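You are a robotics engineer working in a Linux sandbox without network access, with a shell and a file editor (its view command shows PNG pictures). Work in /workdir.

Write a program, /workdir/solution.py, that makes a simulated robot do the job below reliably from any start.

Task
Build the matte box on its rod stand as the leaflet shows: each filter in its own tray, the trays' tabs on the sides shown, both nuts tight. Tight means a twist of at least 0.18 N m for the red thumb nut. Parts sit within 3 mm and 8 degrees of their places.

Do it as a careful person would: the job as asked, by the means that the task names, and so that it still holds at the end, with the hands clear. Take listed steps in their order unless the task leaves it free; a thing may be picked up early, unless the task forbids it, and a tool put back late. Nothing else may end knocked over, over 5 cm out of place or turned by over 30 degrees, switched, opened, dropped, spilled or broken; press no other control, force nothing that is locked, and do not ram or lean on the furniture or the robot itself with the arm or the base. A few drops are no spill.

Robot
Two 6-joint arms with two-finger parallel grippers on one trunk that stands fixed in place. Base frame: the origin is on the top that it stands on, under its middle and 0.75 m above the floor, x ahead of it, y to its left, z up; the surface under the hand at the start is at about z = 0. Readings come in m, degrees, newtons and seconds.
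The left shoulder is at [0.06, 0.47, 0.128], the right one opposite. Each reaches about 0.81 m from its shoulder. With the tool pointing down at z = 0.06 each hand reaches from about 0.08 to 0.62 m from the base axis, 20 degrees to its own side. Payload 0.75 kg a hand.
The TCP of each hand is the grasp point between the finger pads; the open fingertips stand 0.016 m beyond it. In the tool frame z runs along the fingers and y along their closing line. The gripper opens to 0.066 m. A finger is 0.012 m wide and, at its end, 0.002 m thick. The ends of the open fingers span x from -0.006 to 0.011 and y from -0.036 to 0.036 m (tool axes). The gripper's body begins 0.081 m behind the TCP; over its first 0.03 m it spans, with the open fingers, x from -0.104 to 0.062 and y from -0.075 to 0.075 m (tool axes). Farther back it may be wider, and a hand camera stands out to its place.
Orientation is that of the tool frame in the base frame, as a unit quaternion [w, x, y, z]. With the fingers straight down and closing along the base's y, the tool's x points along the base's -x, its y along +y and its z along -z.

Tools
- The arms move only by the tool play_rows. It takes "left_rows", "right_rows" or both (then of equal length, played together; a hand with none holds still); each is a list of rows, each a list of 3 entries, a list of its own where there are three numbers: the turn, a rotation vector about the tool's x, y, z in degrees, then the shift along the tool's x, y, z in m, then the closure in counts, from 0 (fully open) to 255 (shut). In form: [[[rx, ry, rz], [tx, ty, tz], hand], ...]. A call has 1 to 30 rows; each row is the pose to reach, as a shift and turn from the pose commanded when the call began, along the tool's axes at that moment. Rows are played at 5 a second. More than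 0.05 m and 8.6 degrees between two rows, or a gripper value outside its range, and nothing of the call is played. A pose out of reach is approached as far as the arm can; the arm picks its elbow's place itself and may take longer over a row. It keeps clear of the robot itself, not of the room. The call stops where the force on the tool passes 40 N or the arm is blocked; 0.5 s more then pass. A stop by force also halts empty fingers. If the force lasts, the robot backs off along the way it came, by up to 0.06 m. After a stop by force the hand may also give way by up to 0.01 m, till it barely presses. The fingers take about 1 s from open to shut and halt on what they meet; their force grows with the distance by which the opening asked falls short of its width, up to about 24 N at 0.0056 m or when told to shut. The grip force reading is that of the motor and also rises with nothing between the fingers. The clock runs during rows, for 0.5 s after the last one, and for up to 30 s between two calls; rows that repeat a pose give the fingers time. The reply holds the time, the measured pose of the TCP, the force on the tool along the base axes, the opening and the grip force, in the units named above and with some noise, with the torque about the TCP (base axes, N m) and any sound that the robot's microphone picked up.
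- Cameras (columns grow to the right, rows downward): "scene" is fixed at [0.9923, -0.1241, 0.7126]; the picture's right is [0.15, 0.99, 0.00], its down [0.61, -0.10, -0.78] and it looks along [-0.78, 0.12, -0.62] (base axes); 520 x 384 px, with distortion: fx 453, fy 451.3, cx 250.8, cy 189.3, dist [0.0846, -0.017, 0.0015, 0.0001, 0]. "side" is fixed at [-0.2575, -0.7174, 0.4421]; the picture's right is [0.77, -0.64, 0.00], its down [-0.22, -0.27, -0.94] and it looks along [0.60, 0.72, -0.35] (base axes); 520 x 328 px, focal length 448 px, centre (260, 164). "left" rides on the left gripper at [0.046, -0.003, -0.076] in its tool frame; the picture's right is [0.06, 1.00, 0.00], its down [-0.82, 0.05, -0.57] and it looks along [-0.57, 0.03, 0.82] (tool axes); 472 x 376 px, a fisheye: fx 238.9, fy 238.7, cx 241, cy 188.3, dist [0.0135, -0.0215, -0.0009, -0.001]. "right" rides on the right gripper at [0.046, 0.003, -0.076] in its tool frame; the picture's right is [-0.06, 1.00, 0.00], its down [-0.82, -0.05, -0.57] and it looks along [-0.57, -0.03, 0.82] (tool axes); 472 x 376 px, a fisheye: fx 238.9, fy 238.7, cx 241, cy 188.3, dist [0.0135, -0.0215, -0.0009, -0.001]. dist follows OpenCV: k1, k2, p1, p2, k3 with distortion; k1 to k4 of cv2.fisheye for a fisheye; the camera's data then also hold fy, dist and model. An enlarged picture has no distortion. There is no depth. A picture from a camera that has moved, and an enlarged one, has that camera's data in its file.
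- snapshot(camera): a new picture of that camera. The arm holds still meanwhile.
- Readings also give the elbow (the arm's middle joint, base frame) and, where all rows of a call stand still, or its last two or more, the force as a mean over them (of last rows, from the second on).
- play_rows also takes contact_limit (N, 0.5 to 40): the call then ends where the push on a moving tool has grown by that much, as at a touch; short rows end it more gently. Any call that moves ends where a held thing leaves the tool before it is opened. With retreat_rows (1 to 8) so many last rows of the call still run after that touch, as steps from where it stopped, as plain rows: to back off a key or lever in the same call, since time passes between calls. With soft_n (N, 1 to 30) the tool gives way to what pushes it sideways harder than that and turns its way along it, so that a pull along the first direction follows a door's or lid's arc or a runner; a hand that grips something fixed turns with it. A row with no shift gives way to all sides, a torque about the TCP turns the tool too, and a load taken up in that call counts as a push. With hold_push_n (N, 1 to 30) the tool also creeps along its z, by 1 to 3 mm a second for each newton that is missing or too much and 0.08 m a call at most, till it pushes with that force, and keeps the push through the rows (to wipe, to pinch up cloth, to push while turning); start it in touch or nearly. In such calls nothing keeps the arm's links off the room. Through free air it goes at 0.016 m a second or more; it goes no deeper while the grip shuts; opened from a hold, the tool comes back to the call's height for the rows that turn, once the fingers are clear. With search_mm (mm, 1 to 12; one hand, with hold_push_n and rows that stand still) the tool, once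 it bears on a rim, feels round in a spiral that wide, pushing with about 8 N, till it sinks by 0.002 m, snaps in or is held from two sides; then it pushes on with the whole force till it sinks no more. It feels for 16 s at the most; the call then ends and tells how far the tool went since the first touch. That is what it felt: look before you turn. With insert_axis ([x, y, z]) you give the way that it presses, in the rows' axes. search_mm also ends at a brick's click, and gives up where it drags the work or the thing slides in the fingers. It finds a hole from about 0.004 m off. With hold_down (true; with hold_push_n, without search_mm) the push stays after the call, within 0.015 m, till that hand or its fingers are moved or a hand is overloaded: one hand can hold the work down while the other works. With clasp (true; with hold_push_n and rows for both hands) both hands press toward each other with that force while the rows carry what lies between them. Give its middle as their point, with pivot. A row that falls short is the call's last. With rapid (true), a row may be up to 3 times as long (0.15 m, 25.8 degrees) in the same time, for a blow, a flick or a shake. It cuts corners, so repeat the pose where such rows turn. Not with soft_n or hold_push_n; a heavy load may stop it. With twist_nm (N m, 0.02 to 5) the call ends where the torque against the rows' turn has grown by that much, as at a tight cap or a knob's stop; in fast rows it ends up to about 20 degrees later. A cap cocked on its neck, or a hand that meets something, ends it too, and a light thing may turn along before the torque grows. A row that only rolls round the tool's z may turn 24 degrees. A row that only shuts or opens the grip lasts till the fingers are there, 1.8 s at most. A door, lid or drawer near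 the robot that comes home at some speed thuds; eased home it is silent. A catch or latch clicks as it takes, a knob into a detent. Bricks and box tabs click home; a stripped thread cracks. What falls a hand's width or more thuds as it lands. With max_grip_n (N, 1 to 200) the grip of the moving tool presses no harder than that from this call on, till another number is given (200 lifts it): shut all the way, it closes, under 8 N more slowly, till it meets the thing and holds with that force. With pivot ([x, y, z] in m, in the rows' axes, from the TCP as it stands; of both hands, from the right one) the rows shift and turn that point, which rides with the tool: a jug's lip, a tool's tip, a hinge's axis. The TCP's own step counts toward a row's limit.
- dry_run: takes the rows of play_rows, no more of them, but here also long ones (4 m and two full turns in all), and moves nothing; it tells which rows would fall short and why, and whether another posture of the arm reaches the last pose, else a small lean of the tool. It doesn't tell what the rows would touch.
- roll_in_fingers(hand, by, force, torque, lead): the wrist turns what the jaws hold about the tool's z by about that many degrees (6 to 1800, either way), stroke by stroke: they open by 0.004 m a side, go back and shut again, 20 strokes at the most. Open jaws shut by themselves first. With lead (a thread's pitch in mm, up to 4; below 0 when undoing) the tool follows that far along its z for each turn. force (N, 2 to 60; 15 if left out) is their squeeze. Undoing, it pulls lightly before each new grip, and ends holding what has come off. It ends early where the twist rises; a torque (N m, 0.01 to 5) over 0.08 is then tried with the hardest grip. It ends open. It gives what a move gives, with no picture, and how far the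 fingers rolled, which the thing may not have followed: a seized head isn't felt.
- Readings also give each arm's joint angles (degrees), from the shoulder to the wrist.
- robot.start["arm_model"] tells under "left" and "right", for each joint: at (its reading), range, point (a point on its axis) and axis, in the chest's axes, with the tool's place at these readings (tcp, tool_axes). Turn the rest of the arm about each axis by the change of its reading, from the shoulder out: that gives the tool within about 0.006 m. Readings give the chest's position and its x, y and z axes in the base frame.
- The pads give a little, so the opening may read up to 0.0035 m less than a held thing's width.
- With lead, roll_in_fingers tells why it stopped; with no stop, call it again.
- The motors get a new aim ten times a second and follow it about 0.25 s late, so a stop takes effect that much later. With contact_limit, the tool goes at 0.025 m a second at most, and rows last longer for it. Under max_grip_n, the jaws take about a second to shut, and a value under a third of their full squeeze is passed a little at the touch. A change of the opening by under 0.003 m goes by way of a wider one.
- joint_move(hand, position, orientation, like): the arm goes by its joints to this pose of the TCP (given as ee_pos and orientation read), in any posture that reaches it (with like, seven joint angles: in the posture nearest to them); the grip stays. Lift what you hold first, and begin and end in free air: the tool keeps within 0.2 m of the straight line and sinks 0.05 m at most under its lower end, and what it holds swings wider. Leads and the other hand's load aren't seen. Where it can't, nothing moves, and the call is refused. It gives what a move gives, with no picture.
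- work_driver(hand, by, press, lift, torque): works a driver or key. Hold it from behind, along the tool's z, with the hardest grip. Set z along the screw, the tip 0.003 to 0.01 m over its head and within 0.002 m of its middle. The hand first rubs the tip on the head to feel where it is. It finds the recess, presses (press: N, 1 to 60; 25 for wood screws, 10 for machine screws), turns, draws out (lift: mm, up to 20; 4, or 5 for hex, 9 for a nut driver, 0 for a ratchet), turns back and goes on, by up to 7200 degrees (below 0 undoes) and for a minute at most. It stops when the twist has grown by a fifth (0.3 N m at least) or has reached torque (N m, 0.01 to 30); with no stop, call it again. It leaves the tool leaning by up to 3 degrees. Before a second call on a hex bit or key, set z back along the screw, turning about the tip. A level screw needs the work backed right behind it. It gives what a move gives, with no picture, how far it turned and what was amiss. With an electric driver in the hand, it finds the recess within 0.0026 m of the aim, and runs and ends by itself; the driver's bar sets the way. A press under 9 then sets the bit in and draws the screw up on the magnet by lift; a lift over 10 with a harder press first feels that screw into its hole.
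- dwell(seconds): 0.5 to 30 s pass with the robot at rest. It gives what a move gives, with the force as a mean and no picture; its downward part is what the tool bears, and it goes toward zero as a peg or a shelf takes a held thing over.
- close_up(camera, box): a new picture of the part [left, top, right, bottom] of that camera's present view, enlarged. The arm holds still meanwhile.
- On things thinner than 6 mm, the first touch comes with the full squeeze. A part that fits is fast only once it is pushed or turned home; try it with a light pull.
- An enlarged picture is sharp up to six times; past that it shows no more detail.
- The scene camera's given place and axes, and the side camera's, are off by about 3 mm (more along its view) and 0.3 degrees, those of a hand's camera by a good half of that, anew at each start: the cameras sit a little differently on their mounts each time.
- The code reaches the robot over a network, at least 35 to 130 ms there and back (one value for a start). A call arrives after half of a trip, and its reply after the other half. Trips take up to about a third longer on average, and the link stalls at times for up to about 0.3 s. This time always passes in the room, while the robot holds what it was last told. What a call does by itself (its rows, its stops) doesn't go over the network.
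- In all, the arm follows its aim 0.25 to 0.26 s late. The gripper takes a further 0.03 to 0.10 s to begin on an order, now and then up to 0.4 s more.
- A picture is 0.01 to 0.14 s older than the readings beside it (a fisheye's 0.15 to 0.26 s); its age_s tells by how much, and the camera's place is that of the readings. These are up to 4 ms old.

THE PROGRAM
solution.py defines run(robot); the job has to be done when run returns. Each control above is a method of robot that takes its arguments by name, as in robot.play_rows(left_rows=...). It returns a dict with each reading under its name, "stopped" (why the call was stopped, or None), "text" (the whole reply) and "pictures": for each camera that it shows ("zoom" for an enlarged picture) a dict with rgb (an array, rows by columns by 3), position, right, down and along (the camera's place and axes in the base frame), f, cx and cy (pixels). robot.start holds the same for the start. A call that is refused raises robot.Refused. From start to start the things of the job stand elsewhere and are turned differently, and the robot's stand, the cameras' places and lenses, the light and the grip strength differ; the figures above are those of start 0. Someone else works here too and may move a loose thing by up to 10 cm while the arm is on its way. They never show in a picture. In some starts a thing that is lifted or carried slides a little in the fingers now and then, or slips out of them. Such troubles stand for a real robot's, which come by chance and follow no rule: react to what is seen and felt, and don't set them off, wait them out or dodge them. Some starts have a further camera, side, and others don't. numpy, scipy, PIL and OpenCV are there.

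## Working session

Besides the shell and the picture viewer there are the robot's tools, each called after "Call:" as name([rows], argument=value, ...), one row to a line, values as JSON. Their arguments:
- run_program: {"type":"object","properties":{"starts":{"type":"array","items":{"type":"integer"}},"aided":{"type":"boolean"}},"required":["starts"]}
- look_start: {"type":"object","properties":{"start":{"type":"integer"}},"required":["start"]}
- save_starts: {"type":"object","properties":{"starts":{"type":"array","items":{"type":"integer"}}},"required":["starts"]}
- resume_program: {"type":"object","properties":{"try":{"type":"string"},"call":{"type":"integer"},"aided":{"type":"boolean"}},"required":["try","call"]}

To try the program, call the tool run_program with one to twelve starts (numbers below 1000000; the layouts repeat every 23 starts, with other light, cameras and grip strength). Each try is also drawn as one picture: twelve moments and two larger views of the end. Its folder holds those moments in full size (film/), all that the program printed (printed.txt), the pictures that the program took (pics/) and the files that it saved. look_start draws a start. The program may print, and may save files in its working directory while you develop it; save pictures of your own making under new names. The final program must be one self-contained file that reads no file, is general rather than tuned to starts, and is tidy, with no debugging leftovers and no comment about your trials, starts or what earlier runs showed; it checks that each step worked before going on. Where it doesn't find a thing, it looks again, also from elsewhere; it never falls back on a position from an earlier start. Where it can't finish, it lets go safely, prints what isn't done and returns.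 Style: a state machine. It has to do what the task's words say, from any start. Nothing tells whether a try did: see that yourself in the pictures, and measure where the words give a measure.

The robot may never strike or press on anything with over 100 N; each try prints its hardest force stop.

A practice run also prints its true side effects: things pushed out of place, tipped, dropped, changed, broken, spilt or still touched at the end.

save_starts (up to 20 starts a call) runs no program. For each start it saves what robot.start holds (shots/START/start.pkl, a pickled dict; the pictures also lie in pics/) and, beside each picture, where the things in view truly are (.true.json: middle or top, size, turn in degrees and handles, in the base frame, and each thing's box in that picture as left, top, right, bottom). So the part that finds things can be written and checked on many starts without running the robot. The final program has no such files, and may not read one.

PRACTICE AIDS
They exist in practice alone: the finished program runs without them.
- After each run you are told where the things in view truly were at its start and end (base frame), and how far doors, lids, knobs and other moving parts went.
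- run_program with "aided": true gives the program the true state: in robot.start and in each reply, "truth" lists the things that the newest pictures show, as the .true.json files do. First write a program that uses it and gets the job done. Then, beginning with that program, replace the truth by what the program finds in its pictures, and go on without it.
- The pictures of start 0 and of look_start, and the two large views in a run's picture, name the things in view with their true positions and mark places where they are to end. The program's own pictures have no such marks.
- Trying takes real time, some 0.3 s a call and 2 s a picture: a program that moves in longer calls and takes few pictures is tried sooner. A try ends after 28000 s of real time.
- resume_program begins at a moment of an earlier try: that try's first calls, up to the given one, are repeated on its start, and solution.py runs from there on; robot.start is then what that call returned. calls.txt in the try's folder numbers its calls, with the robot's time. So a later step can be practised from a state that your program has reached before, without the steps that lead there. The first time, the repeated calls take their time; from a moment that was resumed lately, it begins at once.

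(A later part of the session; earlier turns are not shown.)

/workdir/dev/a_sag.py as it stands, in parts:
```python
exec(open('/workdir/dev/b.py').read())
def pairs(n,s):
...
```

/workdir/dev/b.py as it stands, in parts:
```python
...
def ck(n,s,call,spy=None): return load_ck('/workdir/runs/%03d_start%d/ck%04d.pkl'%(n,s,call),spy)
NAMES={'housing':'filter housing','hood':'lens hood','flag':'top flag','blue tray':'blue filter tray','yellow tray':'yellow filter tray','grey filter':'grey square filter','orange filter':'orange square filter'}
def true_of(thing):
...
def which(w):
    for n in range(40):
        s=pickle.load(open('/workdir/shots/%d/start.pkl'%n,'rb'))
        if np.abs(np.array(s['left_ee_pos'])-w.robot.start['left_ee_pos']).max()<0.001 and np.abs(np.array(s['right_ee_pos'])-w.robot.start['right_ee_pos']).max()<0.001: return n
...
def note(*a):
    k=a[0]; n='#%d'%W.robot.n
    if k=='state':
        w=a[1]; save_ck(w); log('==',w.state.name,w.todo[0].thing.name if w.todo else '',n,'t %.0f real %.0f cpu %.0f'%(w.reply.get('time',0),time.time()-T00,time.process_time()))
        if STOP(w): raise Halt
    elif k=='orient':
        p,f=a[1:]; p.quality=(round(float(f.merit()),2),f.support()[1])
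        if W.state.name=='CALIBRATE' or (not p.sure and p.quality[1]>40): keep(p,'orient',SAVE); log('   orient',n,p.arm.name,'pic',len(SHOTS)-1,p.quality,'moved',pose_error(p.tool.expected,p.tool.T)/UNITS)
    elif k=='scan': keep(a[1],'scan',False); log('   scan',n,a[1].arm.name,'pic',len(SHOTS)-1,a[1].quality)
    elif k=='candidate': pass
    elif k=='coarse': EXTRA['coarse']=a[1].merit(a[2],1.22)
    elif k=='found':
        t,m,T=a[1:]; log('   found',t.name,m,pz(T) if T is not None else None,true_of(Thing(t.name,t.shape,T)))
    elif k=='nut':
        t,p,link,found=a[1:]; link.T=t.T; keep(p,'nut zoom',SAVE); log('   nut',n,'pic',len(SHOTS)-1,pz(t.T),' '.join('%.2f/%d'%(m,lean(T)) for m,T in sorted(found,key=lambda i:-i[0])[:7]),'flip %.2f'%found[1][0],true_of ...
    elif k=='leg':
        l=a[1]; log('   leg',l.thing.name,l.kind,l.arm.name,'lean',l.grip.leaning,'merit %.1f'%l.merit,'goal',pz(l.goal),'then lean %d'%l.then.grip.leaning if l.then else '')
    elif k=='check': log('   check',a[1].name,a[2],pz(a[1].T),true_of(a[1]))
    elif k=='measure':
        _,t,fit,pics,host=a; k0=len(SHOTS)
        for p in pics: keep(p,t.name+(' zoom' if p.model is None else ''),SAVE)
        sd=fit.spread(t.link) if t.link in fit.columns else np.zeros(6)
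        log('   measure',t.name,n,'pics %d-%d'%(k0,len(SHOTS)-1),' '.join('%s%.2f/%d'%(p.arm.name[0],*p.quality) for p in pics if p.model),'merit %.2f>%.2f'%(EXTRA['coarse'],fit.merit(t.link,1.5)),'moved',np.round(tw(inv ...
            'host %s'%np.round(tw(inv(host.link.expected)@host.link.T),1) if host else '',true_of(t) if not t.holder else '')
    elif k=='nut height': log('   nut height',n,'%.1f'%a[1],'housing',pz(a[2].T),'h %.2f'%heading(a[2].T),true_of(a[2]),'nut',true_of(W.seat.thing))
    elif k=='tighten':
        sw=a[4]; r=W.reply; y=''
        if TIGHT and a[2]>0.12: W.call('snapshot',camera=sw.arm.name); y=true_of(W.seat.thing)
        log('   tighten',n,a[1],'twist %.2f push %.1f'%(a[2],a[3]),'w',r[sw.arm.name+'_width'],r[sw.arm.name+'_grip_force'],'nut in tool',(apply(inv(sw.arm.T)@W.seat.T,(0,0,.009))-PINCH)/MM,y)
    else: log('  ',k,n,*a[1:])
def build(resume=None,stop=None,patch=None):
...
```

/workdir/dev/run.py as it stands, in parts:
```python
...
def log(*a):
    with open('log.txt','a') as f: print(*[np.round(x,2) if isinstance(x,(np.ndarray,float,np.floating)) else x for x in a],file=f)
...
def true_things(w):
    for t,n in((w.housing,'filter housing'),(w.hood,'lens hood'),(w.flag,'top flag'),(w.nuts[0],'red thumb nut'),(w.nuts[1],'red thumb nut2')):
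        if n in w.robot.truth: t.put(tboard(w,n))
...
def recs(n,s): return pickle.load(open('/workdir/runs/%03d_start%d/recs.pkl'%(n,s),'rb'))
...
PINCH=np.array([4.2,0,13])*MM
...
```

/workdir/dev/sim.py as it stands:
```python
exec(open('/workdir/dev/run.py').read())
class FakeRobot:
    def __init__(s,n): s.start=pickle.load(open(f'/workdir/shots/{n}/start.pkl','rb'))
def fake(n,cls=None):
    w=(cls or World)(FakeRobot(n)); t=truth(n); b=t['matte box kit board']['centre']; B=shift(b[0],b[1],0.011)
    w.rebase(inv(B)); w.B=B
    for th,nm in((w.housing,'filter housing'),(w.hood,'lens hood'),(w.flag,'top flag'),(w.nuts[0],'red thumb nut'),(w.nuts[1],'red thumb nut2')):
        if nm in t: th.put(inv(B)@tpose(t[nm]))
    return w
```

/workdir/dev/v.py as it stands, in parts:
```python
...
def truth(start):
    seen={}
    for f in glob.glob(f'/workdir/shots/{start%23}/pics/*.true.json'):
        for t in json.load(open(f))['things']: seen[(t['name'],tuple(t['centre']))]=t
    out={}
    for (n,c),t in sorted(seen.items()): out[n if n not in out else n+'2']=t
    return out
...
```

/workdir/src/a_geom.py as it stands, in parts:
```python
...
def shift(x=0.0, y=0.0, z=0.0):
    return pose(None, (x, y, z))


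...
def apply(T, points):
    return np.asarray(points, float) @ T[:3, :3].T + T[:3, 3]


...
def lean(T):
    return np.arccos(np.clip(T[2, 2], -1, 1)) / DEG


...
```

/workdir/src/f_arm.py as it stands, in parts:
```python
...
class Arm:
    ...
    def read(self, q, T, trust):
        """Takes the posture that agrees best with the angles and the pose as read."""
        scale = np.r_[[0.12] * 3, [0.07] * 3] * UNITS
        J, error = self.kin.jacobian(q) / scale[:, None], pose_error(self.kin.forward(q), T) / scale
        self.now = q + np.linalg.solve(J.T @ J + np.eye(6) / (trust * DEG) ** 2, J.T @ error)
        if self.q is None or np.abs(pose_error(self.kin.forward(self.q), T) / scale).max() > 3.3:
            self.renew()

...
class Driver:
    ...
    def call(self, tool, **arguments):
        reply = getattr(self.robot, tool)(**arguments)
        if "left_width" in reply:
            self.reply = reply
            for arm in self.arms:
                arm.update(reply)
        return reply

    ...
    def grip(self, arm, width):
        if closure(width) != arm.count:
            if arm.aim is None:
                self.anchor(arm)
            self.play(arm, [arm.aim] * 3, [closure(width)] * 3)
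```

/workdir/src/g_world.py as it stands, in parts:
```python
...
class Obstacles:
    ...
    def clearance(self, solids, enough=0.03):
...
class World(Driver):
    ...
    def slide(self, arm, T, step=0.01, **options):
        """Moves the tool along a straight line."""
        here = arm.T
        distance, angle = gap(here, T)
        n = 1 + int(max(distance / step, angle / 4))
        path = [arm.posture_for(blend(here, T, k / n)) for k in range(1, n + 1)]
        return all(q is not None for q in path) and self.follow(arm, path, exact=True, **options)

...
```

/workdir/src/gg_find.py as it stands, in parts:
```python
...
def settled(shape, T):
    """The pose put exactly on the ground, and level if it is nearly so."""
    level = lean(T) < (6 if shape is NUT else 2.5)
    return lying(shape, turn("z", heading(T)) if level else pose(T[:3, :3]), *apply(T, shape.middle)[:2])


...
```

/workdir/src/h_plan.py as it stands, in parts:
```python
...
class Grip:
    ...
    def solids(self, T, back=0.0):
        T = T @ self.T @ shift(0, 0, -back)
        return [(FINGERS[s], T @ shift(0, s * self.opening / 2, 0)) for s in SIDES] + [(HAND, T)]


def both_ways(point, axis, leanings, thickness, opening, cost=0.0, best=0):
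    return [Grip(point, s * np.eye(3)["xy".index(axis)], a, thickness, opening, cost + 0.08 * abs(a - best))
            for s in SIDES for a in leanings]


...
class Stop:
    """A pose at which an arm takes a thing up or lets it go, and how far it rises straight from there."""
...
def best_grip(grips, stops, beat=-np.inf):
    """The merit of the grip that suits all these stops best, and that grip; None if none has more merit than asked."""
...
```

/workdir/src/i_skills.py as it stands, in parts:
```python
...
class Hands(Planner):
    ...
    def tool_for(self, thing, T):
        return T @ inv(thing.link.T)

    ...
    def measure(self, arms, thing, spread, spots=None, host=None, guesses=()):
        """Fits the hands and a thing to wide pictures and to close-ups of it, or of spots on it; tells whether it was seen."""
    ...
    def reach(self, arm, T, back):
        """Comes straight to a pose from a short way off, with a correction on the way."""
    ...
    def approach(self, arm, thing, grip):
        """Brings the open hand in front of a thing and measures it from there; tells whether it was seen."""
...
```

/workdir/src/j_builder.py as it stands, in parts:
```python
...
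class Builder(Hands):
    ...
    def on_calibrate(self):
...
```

```bash
cd /workdir; cat > solution.py <<'EOF'
exec(open('/workdir/dev/b.py').read())
SAVE=False
def patch(w):
    w.on_calibrate(); true_things(w); h=w.housing
    n=which(w); y0,zs={0:(35,88),5:(35,88),17:(0,84),18:(28,93)}[n]
    def ok(g): return min(Obstacles([(HOUSING,shift(0,0,1))]).clearance(g.solids(shift(0,0,1),b)) for b in (0,.01,.02))>1.5*MM
    arm=w.left; m,g=best_grip([g for s in SIDES for g in both_ways((11,s*y0,zs),'x',LEANINGS,4.7,34) if ok(g)],[Stop(w,arm,h,h.T)]); log('PARAM',n,y0,zs,g.leaning,m)
    w.approach(arm,h,g); rnd=np.random.default_rng(0)
    def z(): w.call('snapshot',camera='left'); return w.robot.truth['filter housing']['centre'][2]*1000
    z0=z(); g0=g.T.copy()
    for k in range(14):
        y=rnd.uniform(-2,2); g.T=shift(0,y*MM,0)@g0
        w.grip(arm,0.02); T=h.T@g.T; w.reach(arm,T,-0.012*T[:3,2]); w.grip(arm,0.0)
        rel=apply(inv(h.T)@arm.T,PINCH)/MM; wd=arm.width/MM; T1=arm.T; keepT=h.T; s=''
        h.put(h.T,arm)
        w.slide(arm,shift(0,0,.02)@T1)
        if k%3==0:
            for j in range(3):
                w.slide(arm,shift(0,0,.06)@T1); w.slide(arm,shift(0,0,.025)@T1); w.call('dwell',seconds=6)
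                w.measure([arm],h,HELD); s+=' | lean %.1f true %s pinch %s'%(lean(h.T),w.robot.truth['filter housing']['tilt'],np.round(apply(inv(h.link.T),PINCH)/MM,1))
        T1=w.tool_for(h,keepT); h.put(keepT)
        w.slide(arm,shift(0,0,-.001)@T1); w.grip(arm,0.0137); w.slide(arm,T1@shift(0,0,-.035)); dz=z()-z0
        log('TRIAL',k,np.round(rel,1),'w %.1f'%wd,'dz %.0f'%dz,s,'STUCK' if dz>3 else '')
        if dz>3: break
        w.grip(arm,0.03); h.put(settled(HOUSING,h.T))
        if not w.measure([arm],h,LOOSE): break
    raise Halt
run=build(patch=patch)
EOF
cat > dev/t1.py <<'EOF'
exec(open('/workdir/dev/sim.py').read())
def c(shape,g): return min(Obstacles([(shape,shift(0,0,1))]).clearance(g.solids(shift(0,0,1),b)) for b in (0,.01,.02))/MM
def show(name,shape,gs): print(name,' '.join('%d:%.1f'%(g.leaning,c(shape,g)) for g in gs))
show('housing35',HOUSING,both_ways((11,35,88),'x',LEANINGS,4.7,34))
show('housing28',HOUSING,both_ways((11,28,93),'x',LEANINGS,4.7,34))
show('housing0',HOUSING,both_ways((11,0,84),'x',LEANINGS,4.7,34))
for z in (117,114,112): show('tray%d'%z,TRAY,both_ways((0,64.5,z),'y',LEANINGS+(58,-58),27,46))
for z in (112,110): show('hoodx%d'%z,HOOD,both_ways((1.9,0,z),'x',LEANINGS,19,38))
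for z in (112,109): show('hoody%d'%z,HOOD,both_ways((1.9,0,z),'y',LEANINGS,44,64))
for z in (31,24): show('flagy%d'%z,FLAG,both_ways((-38,0,z),'y',LEANINGS,40,60))
show('flagx',FLAG,both_ways((-37,0,32),'x',LEANINGS,16,32))
show('filter',FILTER,both_ways((0,0,76),'x',LEANINGS,4,24))
EOF
python3 dev/t1.py
```

```text
housing35 0:2.4 12:6.8 -12:-0.1 24:9.3 -24:-1.6 36:9.1 -36:-2.8 48:6.0 -48:-3.3 0:5.4 12:1.2 -12:9.4 24:-0.8 -24:9.2 36:-2.8 -36:8.7 48:-3.3 -48:7.2
housing28 0:9.4 12:13.4 -12:5.5 24:13.2 -24:1.8 36:12.9 -36:-1.2 48:12.2 -48:-4.0 0:12.5 12:8.5 -12:13.3 24:5.0 -24:13.1 36:-0.1 -36:12.8 48:-1.8 -48:8.2
housing0 0:13.8 12:13.8 -12:13.8 24:13.7 -24:13.7 36:6.9 -36:4.5 48:-3.8 -48:-6.9 0:13.8 12:13.8 -12:13.8 24:13.7 -24:13.7 36:6.9 -36:4.5 48:-3.8 -48:-6.9
tray117 0:8.0 12:6.7 -12:6.7 24:5.0 -24:5.5 36:4.4 -36:4.9 48:5.3 -48:5.4 58:5.1 -58:5.1 0:8.0 12:6.7 -12:6.7 24:5.0 -24:5.5 36:4.4 -36:4.9 48:5.3 -48:5.4 58:5.1 -58:5.1
tray114 0:5.0 12:3.8 -12:3.8 24:3.7 -24:3.7 36:3.9 -36:3.9 48:4.0 -48:4.0 58:3.7 -58:3.7 0:5.0 12:3.8 -12:3.8 24:3.7 -24:3.7 36:3.9 -36:3.9 48:4.0 -48:4.0 58:3.7 -58:3.7
tray112 0:3.8 12:3.7 -12:3.7 24:3.7 -24:3.7 36:3.7 -36:3.7 48:3.8 -48:3.8 58:3.8 -58:3.8 0:3.8 12:3.7 -12:3.7 24:3.7 -24:3.7 36:3.7 -36:3.7 48:3.8 -48:3.8 58:3.8 -58:3.8
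hoodx112 0:3.1 12:2.1 -12:2.1 24:1.3 -24:1.3 36:0.7 -36:0.8 48:0.4 -48:0.4 0:3.1 12:2.1 -12:2.1 24:1.3 -24:1.3 36:0.7 -36:0.8 48:0.4 -48:0.4
hoodx110 0:1.1 12:0.1 -12:0.1 24:-0.7 -24:-0.6 36:-1.2 -36:-1.2 48:-1.6 -48:-1.5 0:1.1 12:0.1 -12:0.1 24:-0.7 -24:-0.6 36:-1.2 -36:-1.2 48:-1.6 -48:-1.5
hoody112 0:5.4 12:4.5 -12:6.0 24:3.9 -24:5.1 36:3.5 -36:4.4 48:3.4 -48:3.8 0:5.4 12:6.0 -12:4.6 24:5.1 -24:4.0 36:4.3 -36:3.6 48:3.8 -48:3.5
hoody109 0:2.4 12:1.6 -12:3.1 24:1.0 -24:2.2 36:0.6 -36:1.4 48:0.4 -48:0.9 0:2.4 12:3.1 -12:1.6 24:2.1 -24:1.0 36:1.4 -36:0.6 48:0.8 -48:0.5
flagy31 0:6.6 12:6.4 -12:6.1 24:6.8 -24:6.7 36:6.6 -36:7.7 48:5.1 -48:8.2 0:6.7 12:6.2 -12:6.6 24:6.7 -24:6.8 36:7.7 -36:5.8 48:8.2 -48:4.2
flagy24 0:5.5 12:4.8 -12:6.1 24:4.0 -24:5.9 36:2.1 -36:5.7 48:0.2 -48:5.6 0:4.6 12:6.2 -12:3.9 24:6.0 -24:2.7 36:5.9 -36:0.5 48:6.1 -48:-0.9
flagx 0:2.3 12:1.3 -12:1.4 24:0.6 -24:0.6 36:0.0 -36:0.1 48:-0.3 -48:-0.3 0:2.3 12:1.3 -12:1.4 24:0.6 -24:0.6 36:0.0 -36:0.1 48:-0.3 -48:-0.3
filter 0:9.2 12:9.2 -12:9.2 24:9.2 -24:9.2 36:9.2 -36:9.2 48:9.2 -48:9.2 0:9.2 12:9.2 -12:9.2 24:9.2 -24:9.2 36:9.2 -36:9.2 48:9.2 -48:9.2
```

Call:
run_program(starts=[0,5,17,18], aided=true)

```text
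start 0: the program ran to its end; ended at 333 s after 198 calls; force stops 0; side effects: none; picture: runs/030_start0/film.png
truly, at the start (base frame, m): filter housing middle [0.484, 0.279, 0.064], turned -92.0 degrees; blue filter tray middle [0.256, 0.08, 0.076], turned -90.0 degrees; yellow filter tray middle [0.234, 0.138, 0.076], turned 90.0 degrees; grey square filter middle [0.245, 0.242, 0.061], turned -90.0 degrees; orange square filter middle [0.245, 0.192, 0.061], turned -90.0 degrees; lens hood middle [0.156, -0.339, 0.072], turned -105.0 degrees; top flag middle [0.415, -0.342, 0.035], turned -90.0 degrees; red thumb nut middle [0.385, -0.092, 0.018], turned -67.0 degrees; red thumb nut middle [0.169, -0.033, 0.018], turned 107.0 degrees; rod stand middle [0.295, -0.075, 0.042], turned -90.0 degrees; matte box kit board middle [0.405, -0.07, 0.024], turned -90.0 degrees; matte box leaflet middle [0.566, -0.07, 0.144], turned -90.0 degrees
truly, at the end (base frame, m): filter housing middle [0.475, 0.296, 0.061], turned -93.0 degrees; blue filter tray middle [0.256, 0.08, 0.076], turned -90.0 degrees; yellow filter tray middle [0.234, 0.138, 0.076], turned 90.0 degrees; grey square filter middle [0.245, 0.242, 0.061], turned -90.0 degrees; orange square filter middle [0.245, 0.192, 0.061], turned -90.0 degrees; lens hood middle [0.156, -0.339, 0.072], turned -105.0 degrees; top flag middle [0.415, -0.342, 0.035], turned -90.0 degrees; red thumb nut middle [0.385, -0.092, 0.018], turned -67.0 degrees; red thumb nut middle [0.169, -0.033, 0.018], turned 107.0 degrees; rod stand middle [0.295, -0.075, 0.042], turned -90.0 degrees; matte box kit board middle [0.405, -0.07, 0.024], turned -90.0 degrees; matte box leaflet middle [0.566, -0.07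, 0.144], turned -90.0 degrees

start 5: the program ran to its end; ended at 453 s after 260 calls; force stops 1, the hardest at 44 N; side effects: none; picture: runs/030_start5/film.png
truly, at the start (base frame, m): filter housing middle [0.381, 0.252, 0.064], turned 124.0 degrees; blue filter tray middle [0.206, 0.08, 0.076], turned -90.0 degrees; yellow filter tray middle [0.184, 0.138, 0.076], turned 90.0 degrees; grey square filter middle [0.195, 0.242, 0.061], turned -90.0 degrees; orange square filter middle [0.195, 0.192, 0.061], turned -90.0 degrees; lens hood middle [0.142, -0.347, 0.072], turned -104.0 degrees; top flag middle [0.365, -0.342, 0.035], turned -90.0 degrees; red thumb nut middle [0.351, -0.092, 0.018], turned -146.0 degrees; red thumb nut middle [0.386, 0.038, 0.018], turned 134.0 degrees; rod stand middle [0.245, -0.075, 0.042], turned -90.0 degrees; matte box kit board middle [0.355, -0.07, 0.024], turned -90.0 degrees; matte box leaflet middle [0.516, -0.07, 0.144], turned -90.0 degrees
truly, at the end (base frame, m): filter housing middle [0.389, 0.25, 0.064], turned 120.0 degrees; blue filter tray middle [0.206, 0.08, 0.076], turned -90.0 degrees; yellow filter tray middle [0.184, 0.138, 0.076], turned 90.0 degrees; grey square filter middle [0.195, 0.242, 0.061], turned -90.0 degrees; orange square filter middle [0.195, 0.192, 0.061], turned -90.0 degrees; lens hood middle [0.142, -0.347, 0.072], turned -104.0 degrees; top flag middle [0.365, -0.342, 0.035], turned -90.0 degrees; red thumb nut middle [0.351, -0.092, 0.018], turned -146.0 degrees; red thumb nut middle [0.386, 0.038, 0.018], turned 134.0 degrees; rod stand middle [0.245, -0.075, 0.042], turned -90.0 degrees; matte box kit board middle [0.355, -0.07, 0.024], turned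 -90.0 degrees; matte box leaflet middle [0.516, -0.07, 0.144], turned -90.0 degrees

start 17: the program ran to its end; ended at 249 s after 143 calls; force stops 0; side effects: matte housing is still touched; matte housing does not stay where it was left; picture: runs/030_start17/film.png
truly, at the start (base frame, m): filter housing middle [0.387, 0.274, 0.064], turned -17.0 degrees; blue filter tray middle [0.256, 0.08, 0.076], turned -90.0 degrees; yellow filter tray middle [0.234, 0.138, 0.076], turned 90.0 degrees; grey square filter middle [0.245, 0.242, 0.061], turned -90.0 degrees; orange square filter middle [0.245, 0.192, 0.061], turned -90.0 degrees; lens hood middle [0.275, -0.351, 0.072], turned -2.0 degrees; top flag middle [0.415, -0.342, 0.035], turned -90.0 degrees; red thumb nut middle [0.207, -0.129, 0.018], turned 119.0 degrees; red thumb nut middle [0.129, -0.262, 0.007], turned 149.0 degrees; rod stand middle [0.295, -0.075, 0.042], turned -90.0 degrees; matte box kit board middle [0.405, -0.07, 0.024], turned -90.0 degrees; matte box leaflet middle [0.566, -0.07, 0.144], turned -90.0 degrees
truly, at the end (base frame, m): filter housing middle [0.356, 0.306, 0.097], turned -20.0 degrees; blue filter tray middle [0.256, 0.08, 0.076], turned -90.0 degrees; yellow filter tray middle [0.234, 0.138, 0.076], turned 90.0 degrees; grey square filter middle [0.245, 0.242, 0.061], turned -90.0 degrees; orange square filter middle [0.245, 0.192, 0.061], turned -90.0 degrees; lens hood middle [0.275, -0.351, 0.072], turned -2.0 degrees; top flag middle [0.415, -0.342, 0.035], turned -90.0 degrees; red thumb nut middle [0.207, -0.129, 0.018], turned 119.0 degrees; red thumb nut middle [0.129, -0.262, 0.007], turned 149.0 degrees; rod stand middle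 [0.295, -0.075, 0.042], turned -90.0 degrees; matte box kit board middle [0.405, -0.07, 0.024], turned -90.0 degrees; matte box leaflet middle [0.566, -0.07, 0.144], turned -90.0 degrees

start 18: the program ran to its end; ended at 421 s after 261 calls; force stops 0; side effects: none; picture: runs/030_start18/film.png
truly, at the start (base frame, m): filter housing middle [0.48, 0.272, 0.064], turned -99.0 degrees; blue filter tray middle [0.256, 0.08, 0.076], turned -90.0 degrees; yellow filter tray middle [0.234, 0.138, 0.076], turned 90.0 degrees; grey square filter middle [0.245, 0.242, 0.061], turned -90.0 degrees; orange square filter middle [0.245, 0.192, 0.061], turned -90.0 degrees; lens hood middle [0.185, -0.24, 0.072], turned 3.0 degrees; top flag middle [0.415, -0.342, 0.035], turned -90.0 degrees; red thumb nut middle [0.439, -0.186, 0.018], turned 19.0 degrees; red thumb nut middle [0.37, 0.137, 0.018], turned 97.0 degrees; rod stand middle [0.295, -0.075, 0.042], turned -90.0 degrees; matte box kit board middle [0.405, -0.07, 0.024], turned -90.0 degrees; matte box leaflet middle [0.566, -0.07, 0.144], turned -90.0 degrees
truly, at the end (base frame, m): filter housing middle [0.462, 0.267, 0.064], turned -103.0 degrees; blue filter tray middle [0.256, 0.08, 0.076], turned -90.0 degrees; yellow filter tray middle [0.234, 0.138, 0.076], turned 90.0 degrees; grey square filter middle [0.245, 0.242, 0.061], turned -90.0 degrees; orange square filter middle [0.245, 0.192, 0.061], turned -90.0 degrees; lens hood middle [0.185, -0.24, 0.072], turned 3.0 degrees; top flag middle [0.415, -0.342, 0.035], turned -90.0 degrees; red thumb nut middle [0.439, -0.186, 0.018], turned 19.0 degrees; red thumb nut middle [0.37, 0.137, 0.018], turned 97.0 degrees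; rod stand middle [0.295, -0.075, 0.042], turned -90.0 degrees; matte box kit board middle [0.405, -0.07, 0.024], turned -90.0 degrees; matte box leaflet middle [0.566, -0.07, 0.144], turned -90.0 degrees
```

```bash
cd /workdir; for s in 0 5 17 18; do grep -E "PARAM|TRIAL|END|STOP|SOUND|Error" runs/030_start$s/log.txt | cut -c1-220; done
```

```text
PARAM 0 35 88 0 15.0
TRIAL 0 [ 10.8 -34.5  88.6] w 4.2 dz 0  | lean 1.7 true 1 pinch [ 11.1 -34.4  88.3] | lean 1.8 true 1 pinch [ 11.1 -34.4  88.4] | lean 1.9 true 1 pinch [ 11.1 -34.5  88.3] 
TRIAL 1 [ 11.9 -36.6  87.4] w 4.4 dz 0  
TRIAL 2 [ 10.9 -38.7  88.2] w 4.4 dz 0  
TRIAL 3 [ 11.6 -37.2  87.5] w 4.4 dz 0  | lean 2.1 true 1 pinch [ 11.1 -37.   87.8] | lean 2.1 true 1 pinch [ 11.1 -36.9  87.8] | lean 1.9 true 1 pinch [ 11.1 -36.9  87.8] 
TRIAL 4 [ 12.4 -34.   87.9] w 4.2 dz 0  
TRIAL 5 [ 11.2 -33.8  87.6] w 4.2 dz 0  
TRIAL 6 [ 11.  -35.7  87.3] w 4.4 dz 0  | lean 2.3 true 1 pinch [ 11.1 -35.6  87.3] | lean 2.1 true 1 pinch [ 11.1 -35.6  87.3] | lean 2.2 true 1 pinch [ 11.1 -35.6  87.3] 
TRIAL 7 [ 11.6 -33.   88.4] w 4.2 dz 0  
TRIAL 8 [ 11.9 -34.9  87. ] w 4.2 dz 0  
TRIAL 9 [ 11.3 -34.6  84.7] w 4.2 dz -3  | lean 2.2 true 1 pinch [ 11.1 -34.3  85.1] | lean 2.2 true 1 pinch [ 11.1 -34.3  85. ] | lean 5.5 true 5 pinch [ 11.1 -34.7  86.3] 
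END real 416 s, robot 332 s, calls 198
PARAM 5 35 88 0 15.0
TRIAL 0 [ 11.  -33.4  87.4] w 4.0 dz 0  | lean 0.5 true 0 pinch [ 11.2 -31.5  87.4] | lean 0.2 true 0 pinch [ 11.2 -31.5  87.3] | lean 0.2 true 0 pinch [ 11.2 -31.5  87.4] 
TRIAL 1 [ 10.6 -35.7  88.5] w 4.0 dz 0  
TRIAL 2 [ 11.2 -35.6  88.4] w 4.0 dz 0  
TRIAL 3 [ 10.6 -38.1  88.6] w 4.2 dz 0  | lean 0.6 true 0 pinch [ 11.2 -35.9  88.3] | lean 0.6 true 0 pinch [ 11.2 -35.9  88.3] | lean 0.4 true 0 pinch [ 11.2 -35.9  88.3] 
TRIAL 4 [ 11.4 -33.   88.4] w 4.0 dz 0  
TRIAL 5 [ 10.9 -32.6  88.4] w 4.0 dz 0  
TRIAL 6 [ 11.6 -33.7  88.1] w 4.0 dz 0  | lean 0.3 true 0 pinch [ 11.2 -31.7  88. ] | lean 0.1 true 0 pinch [ 11.2 -31.7  88.1] | lean 0.3 true 1 pinch [ 11.1 -31.7  88.1] 
TRIAL 7 [ 11.  -34.9  88.1] w 4.0 dz 0  
TRIAL 8 [ 10.5 -34.8  88.4] w 4.0 dz 0  
TRIAL 9 [ 11.6 -33.9  88.8] w 4.0 dz 0  | lean 0.3 true 0 pinch [ 11.2 -31.8  88.8] | lean 0.1 true 0 pinch [ 11.2 -31.8  88.8] | lean 0.1 true 0 pinch [ 11.1 -31.8  88.8] 
TRIAL 10 [ 11.3 -35.   88.5] w 4.0 dz 0  
TRIAL 11 [ 11.5 -38.5  88.1] w 4.2 dz 0  
   # 227 play_rows STOPPED stopped in row 8 (left hand): the held thing left the tool; the commanded pose is now the measured one
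   # 242 play_rows STOPPED stopped in row 5 (left hand): the force on the tool passed its limit at 44 N (the readings are from after the stop); the commanded pose is now the measured one
TRIAL 12 [ 12.1 -34.2  87.5] w 4.0 dz 0  | lean 0.6 true 0 pinch [ 12.1 -34.2  87.5] | lean 0.5 true 0 pinch [ 12.1 -34.2  87.5] | lean 0.6 true 0 pinch [ 12.1 -34.2  87.5] 
TRIAL 13 [ 11.8 -36.4  87.7] w 4.0 dz 0  
END real 576 s, robot 452 s, calls 260
PARAM 17 0 84 0 15.0
TRIAL 0 [10.8  0.8 85.1] w 0.8 dz 0  | lean 0.3 true 1 pinch [10.9 -1.2 85. ] | lean 0.2 true 0 pinch [10.9 -1.3 85. ] | lean 0.4 true 0 pinch [11.  -1.2 85. ] 
TRIAL 1 [10.7 -0.3 85.3] w 0.8 dz -2  
TRIAL 2 [10.8 -0.6 84.2] w 1.6 dz -2  
TRIAL 3 [10.2 -0.7 83.4] w 0.8 dz -2  | lean 6.0 true 9 pinch [11.2 -6.5 85.3] | lean 8.8 true 9 pinch [ 11.2 -10.5  84.7] | lean 8.9 true 9 pinch [ 11.2 -10.5  84.7] 
TRIAL 4 [11.6  2.2 85.2] w 0.8 dz -3  
TRIAL 5 [11.6  3.  84.2] w 0.4 dz -3  
TRIAL 6 [11.8 -0.  84.1] w 0.4 dz 33  | lean 7.7 true 8 pinch [11.1 -1.1 84.3] | lean 8.0 true 8 pinch [11.1 -1.1 84.3] | lean 8.8 true 9 pinch [ 11.4 -11.5  93.9] STUCK
END real 322 s, robot 249 s, calls 143
PARAM 18 28 93 0 15.0
TRIAL 0 [ 11.4 -29.5  92.7] w 4.0 dz 0  | lean 1.6 true 1 pinch [ 11.1 -30.1  92.3] | lean 1.4 true 1 pinch [ 11.1 -30.1  92.3] | lean 1.6 true 1 pinch [ 11.1 -30.1  92.3] 
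TRIAL 1 [ 11.4 -29.2  93.1] w 4.0 dz 0  
TRIAL 2 [ 11.8 -30.4  93.7] w 3.9 dz 0  
TRIAL 3 [ 11.  -31.7  93. ] w 4.0 dz 0  | lean 0.9 true 0 pinch [ 11.1 -31.1  93. ] | lean 1.1 true 0 pinch [ 11.1 -31.1  93. ] | lean 0.9 true 0 pinch [ 11.1 -31.1  93. ] 
TRIAL 4 [ 11.8 -26.   92.6] w 3.9 dz 0  
TRIAL 5 [ 10.2 -27.4  92.7] w 4.0 dz 0  
TRIAL 6 [ 10.5 -28.   93.5] w 4.0 dz 0  | lean 1.5 true 1 pinch [ 11.1 -27.   93.5] | lean 1.5 true 1 pinch [ 11.1 -27.   93.6] | lean 1.9 true 1 pinch [ 11.1 -27.   93.5] 
TRIAL 7 [ 10.7 -27.6  92.6] w 4.0 dz 0  
TRIAL 8 [ 11.6 -27.2  91.5] w 4.0 dz 0  
TRIAL 9 [ 11.4 -26.3  94. ] w 4.0 dz 0  | lean 1.4 true 1 pinch [ 11.1 -26.2  93.4] | lean 1.3 true 1 pinch [ 11.1 -26.2  93.4] | lean 1.5 true 1 pinch [ 11.1 -26.2  93.4] 
TRIAL 10 [ 12.4 -27.6  93.4] w 3.9 dz 0  
TRIAL 11 [ 12.7 -29.5  92.8] w 3.9 dz 0  
TRIAL 12 [ 10.8 -28.1  92.5] w 3.9 dz 0  | lean 1.3 true 0 pinch [ 11.1 -27.6  92. ] | lean 1.4 true 1 pinch [ 11.1 -27.6  92. ] | lean 1.4 true 1 pinch [ 11.  -27.6  92. ] 
TRIAL 13 [ 11.2 -29.7  93.1] w 4.0 dz 0  
END real 502 s, robot 421 s, calls 261
```

```bash
cd /workdir; cat > dev/t1.py <<'EOF'
exec(open('/workdir/dev/run.py').read())
import glob
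for n,s in ((30,5),(29,5),(29,0),(29,22),(26,12)):
    c=recs(n,s)['calls']
    for k,(name,kw,rep) in enumerate(c):
        if rep.get('stopped') and 'left the tool' in rep['stopped']:
            arm='left' if 'left hand' in rep['stopped'] else 'right'
            j=k
            while not (c[j][2].get(arm+'_width',0)>0 and c[j-1][2].get(arm+'_grip_force',9)<3 and c[j][2].get(arm+'_grip_force',0)>10) and j>k-40: j-=1
            prev=[x for x in c[:k] if 'time' in x[2] and arm+'_ee_pos' in x[2]][-1]
            print(n,s,k+1,rep['stopped'][:40],'rows',len(kw[arm+'_rows']),'grip at',c[j][2].get('time'),c[j][2].get(arm+'_ee_pos'),'prev',prev[2]['time'],prev[2][arm+'_ee_pos'],'now',rep['time'],rep[arm+'_ee_pos'],rep[arm+'_width'],[l for l in rep['text'].split('\n') if 'ound' in l and not l.startswith('truth')])
EOF
python3 dev/t1.py; grep -B3 -A3 "slipped" runs/029_start{0,22,5}/log.txt runs/026_start12/log.txt | cut -c1-200
```

```text
30 5 227 stopped in row 8 (left hand): the held t rows 8 grip at 386.0 [0.3981, 0.2613, 0.1085] prev 387.8 [0.3971, 0.2624, 0.1258] now 390.0 [0.3979, 0.2611, 0.168] 0.0 []
29 5 30 stopped in row 7 (left hand): the held t rows 7 grip at 77.2 [0.3657, 0.2443, 0.12] prev 77.2 [0.3657, 0.2443, 0.12] now 79.7 [0.3661, 0.2439, 0.156] 0.0 []
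29 0 269 stopped in row 6 (left hand): the held t rows 6 grip at 614.2 [0.3249, -0.0215, 0.0838] prev 617.8 [0.3221, -0.0243, 0.0848] now 619.5 [0.3123, -0.03, 0.0884] 0.0 []
29 0 586 stopped in row 26 (right hand): the held rows 30 grip at 1274.8 [0.2023, -0.066, 0.2915] prev 1284.2 [0.2022, -0.0661, 0.2914] now 1290.0 [0.2381, -0.0696, 0.3088] 0.0 []
29 22 696 stopped in row 10 (right hand): the held rows 14 grip at 1633.1 [0.364, -0.3054, 0.0537] prev 1640.8 [0.3641, -0.3055, 0.0896] now 1643.5 [0.2233, -0.1871, 0.2714] 0.0 []
26 12 74 stopped in row 8 (right hand): the held  rows 25 grip at 177.4 [0.3719, 0.0181, 0.1186] prev 179.3 [0.3736, 0.0181, 0.149] now 181.8 [0.3098, -0.0202, 0.2949] 0.0 []
runs/029_start0/log.txt-   gripped #582 3.0 23.6 [ 0.37 -0.36 -0.23 -0.14  0.09 -0.09]
runs/029_start0/log.txt-== FIT grey filter #584 t 1279 real 2100 cpu 169
runs/029_start0/log.txt-   # 586 play_rows STOPPED stopped in row 26 (right hand): the held thing left the tool; the commanded pose is now the measured one
runs/029_start0/log.txt:   SETBACK #586 FIT the grey filter slipped out of the fingers
runs/029_start0/log.txt-== RECOVER grey filter #586 t 1290 real 2111 cpu 169
runs/029_start0/log.txt-== SURVEY grey filter #586 t 1290 real 2111 cpu 169
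runs/029_start0/log.txt-   scan #590 right pic 135 (0.72, 330)
--
runs/029_start22/log.txt-== FIT flag #694 t 1635 real 2574 cpu 271
runs/029_start22/log.txt-   # 696 SOUND heard: thud
runs/029_start22/log.txt-   # 696 play_rows STOPPED stopped in row 10 (right hand): the held thing left the tool; the commanded pose is now the measured one
runs/029_start22/log.txt:   SETBACK #696 FIT the flag slipped out of the fingers
runs/029_start22/log.txt-== RECOVER flag #696 t 1644 real 2583 cpu 271
runs/029_start22/log.txt-== SURVEY flag #696 t 1644 real 2583 cpu 271
runs/029_start22/log.txt-   scan #700 right pic 232 (0.7, 245)
--
runs/029_start5/log.txt-   reach #28 [-0.51  0.61  0.38  0.07 -0.12  0.19] [ 0.48 -1.59 -0.34 -0.36 -0.11 -0.16]
runs/029_start5/log.txt-   gripped #29 4.0 21.7 [ 0.69 -0.8   0.06 -0.02 -0.2  -0.16]
runs/029_start5/log.txt-   # 30 play_rows STOPPED stopped in row 7 (left hand): the held thing left the tool; the commanded pose is now the measured one
runs/029_start5/log.txt:   SETBACK #30 TAKE the housing slipped out of the fingers
runs/029_start5/log.txt-== RECOVER housing #30 t 80 real 171 cpu 36
runs/029_start5/log.txt-== SURVEY housing #30 t 80 real 171 cpu 36
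runs/029_start5/log.txt-   scan #34 left pic 10 (0.69, 274)
--
runs/026_start12/log.txt-   gripped #72 4.0 33.3 [-1.65  0.02 -1.49  0.18  0.31 -0.13]
runs/026_start12/log.txt-== FIT housing #73 t 179 real 242 cpu 65
runs/026_start12/log.txt-   # 74 play_rows STOPPED stopped in row 8 (right hand): the held thing left the tool; the commanded pose is now the measured one
runs/026_start12/log.txt:   SETBACK #74 FIT the housing slipped out of the fingers
runs/026_start12/log.txt-== RECOVER housing #74 t 182 real 245 cpu 65
runs/026_start12/log.txt-== SURVEY housing #74 t 182 real 245 cpu 65
runs/026_start12/log.txt-   scan #79 left pic 21 (0.72, 409)
```

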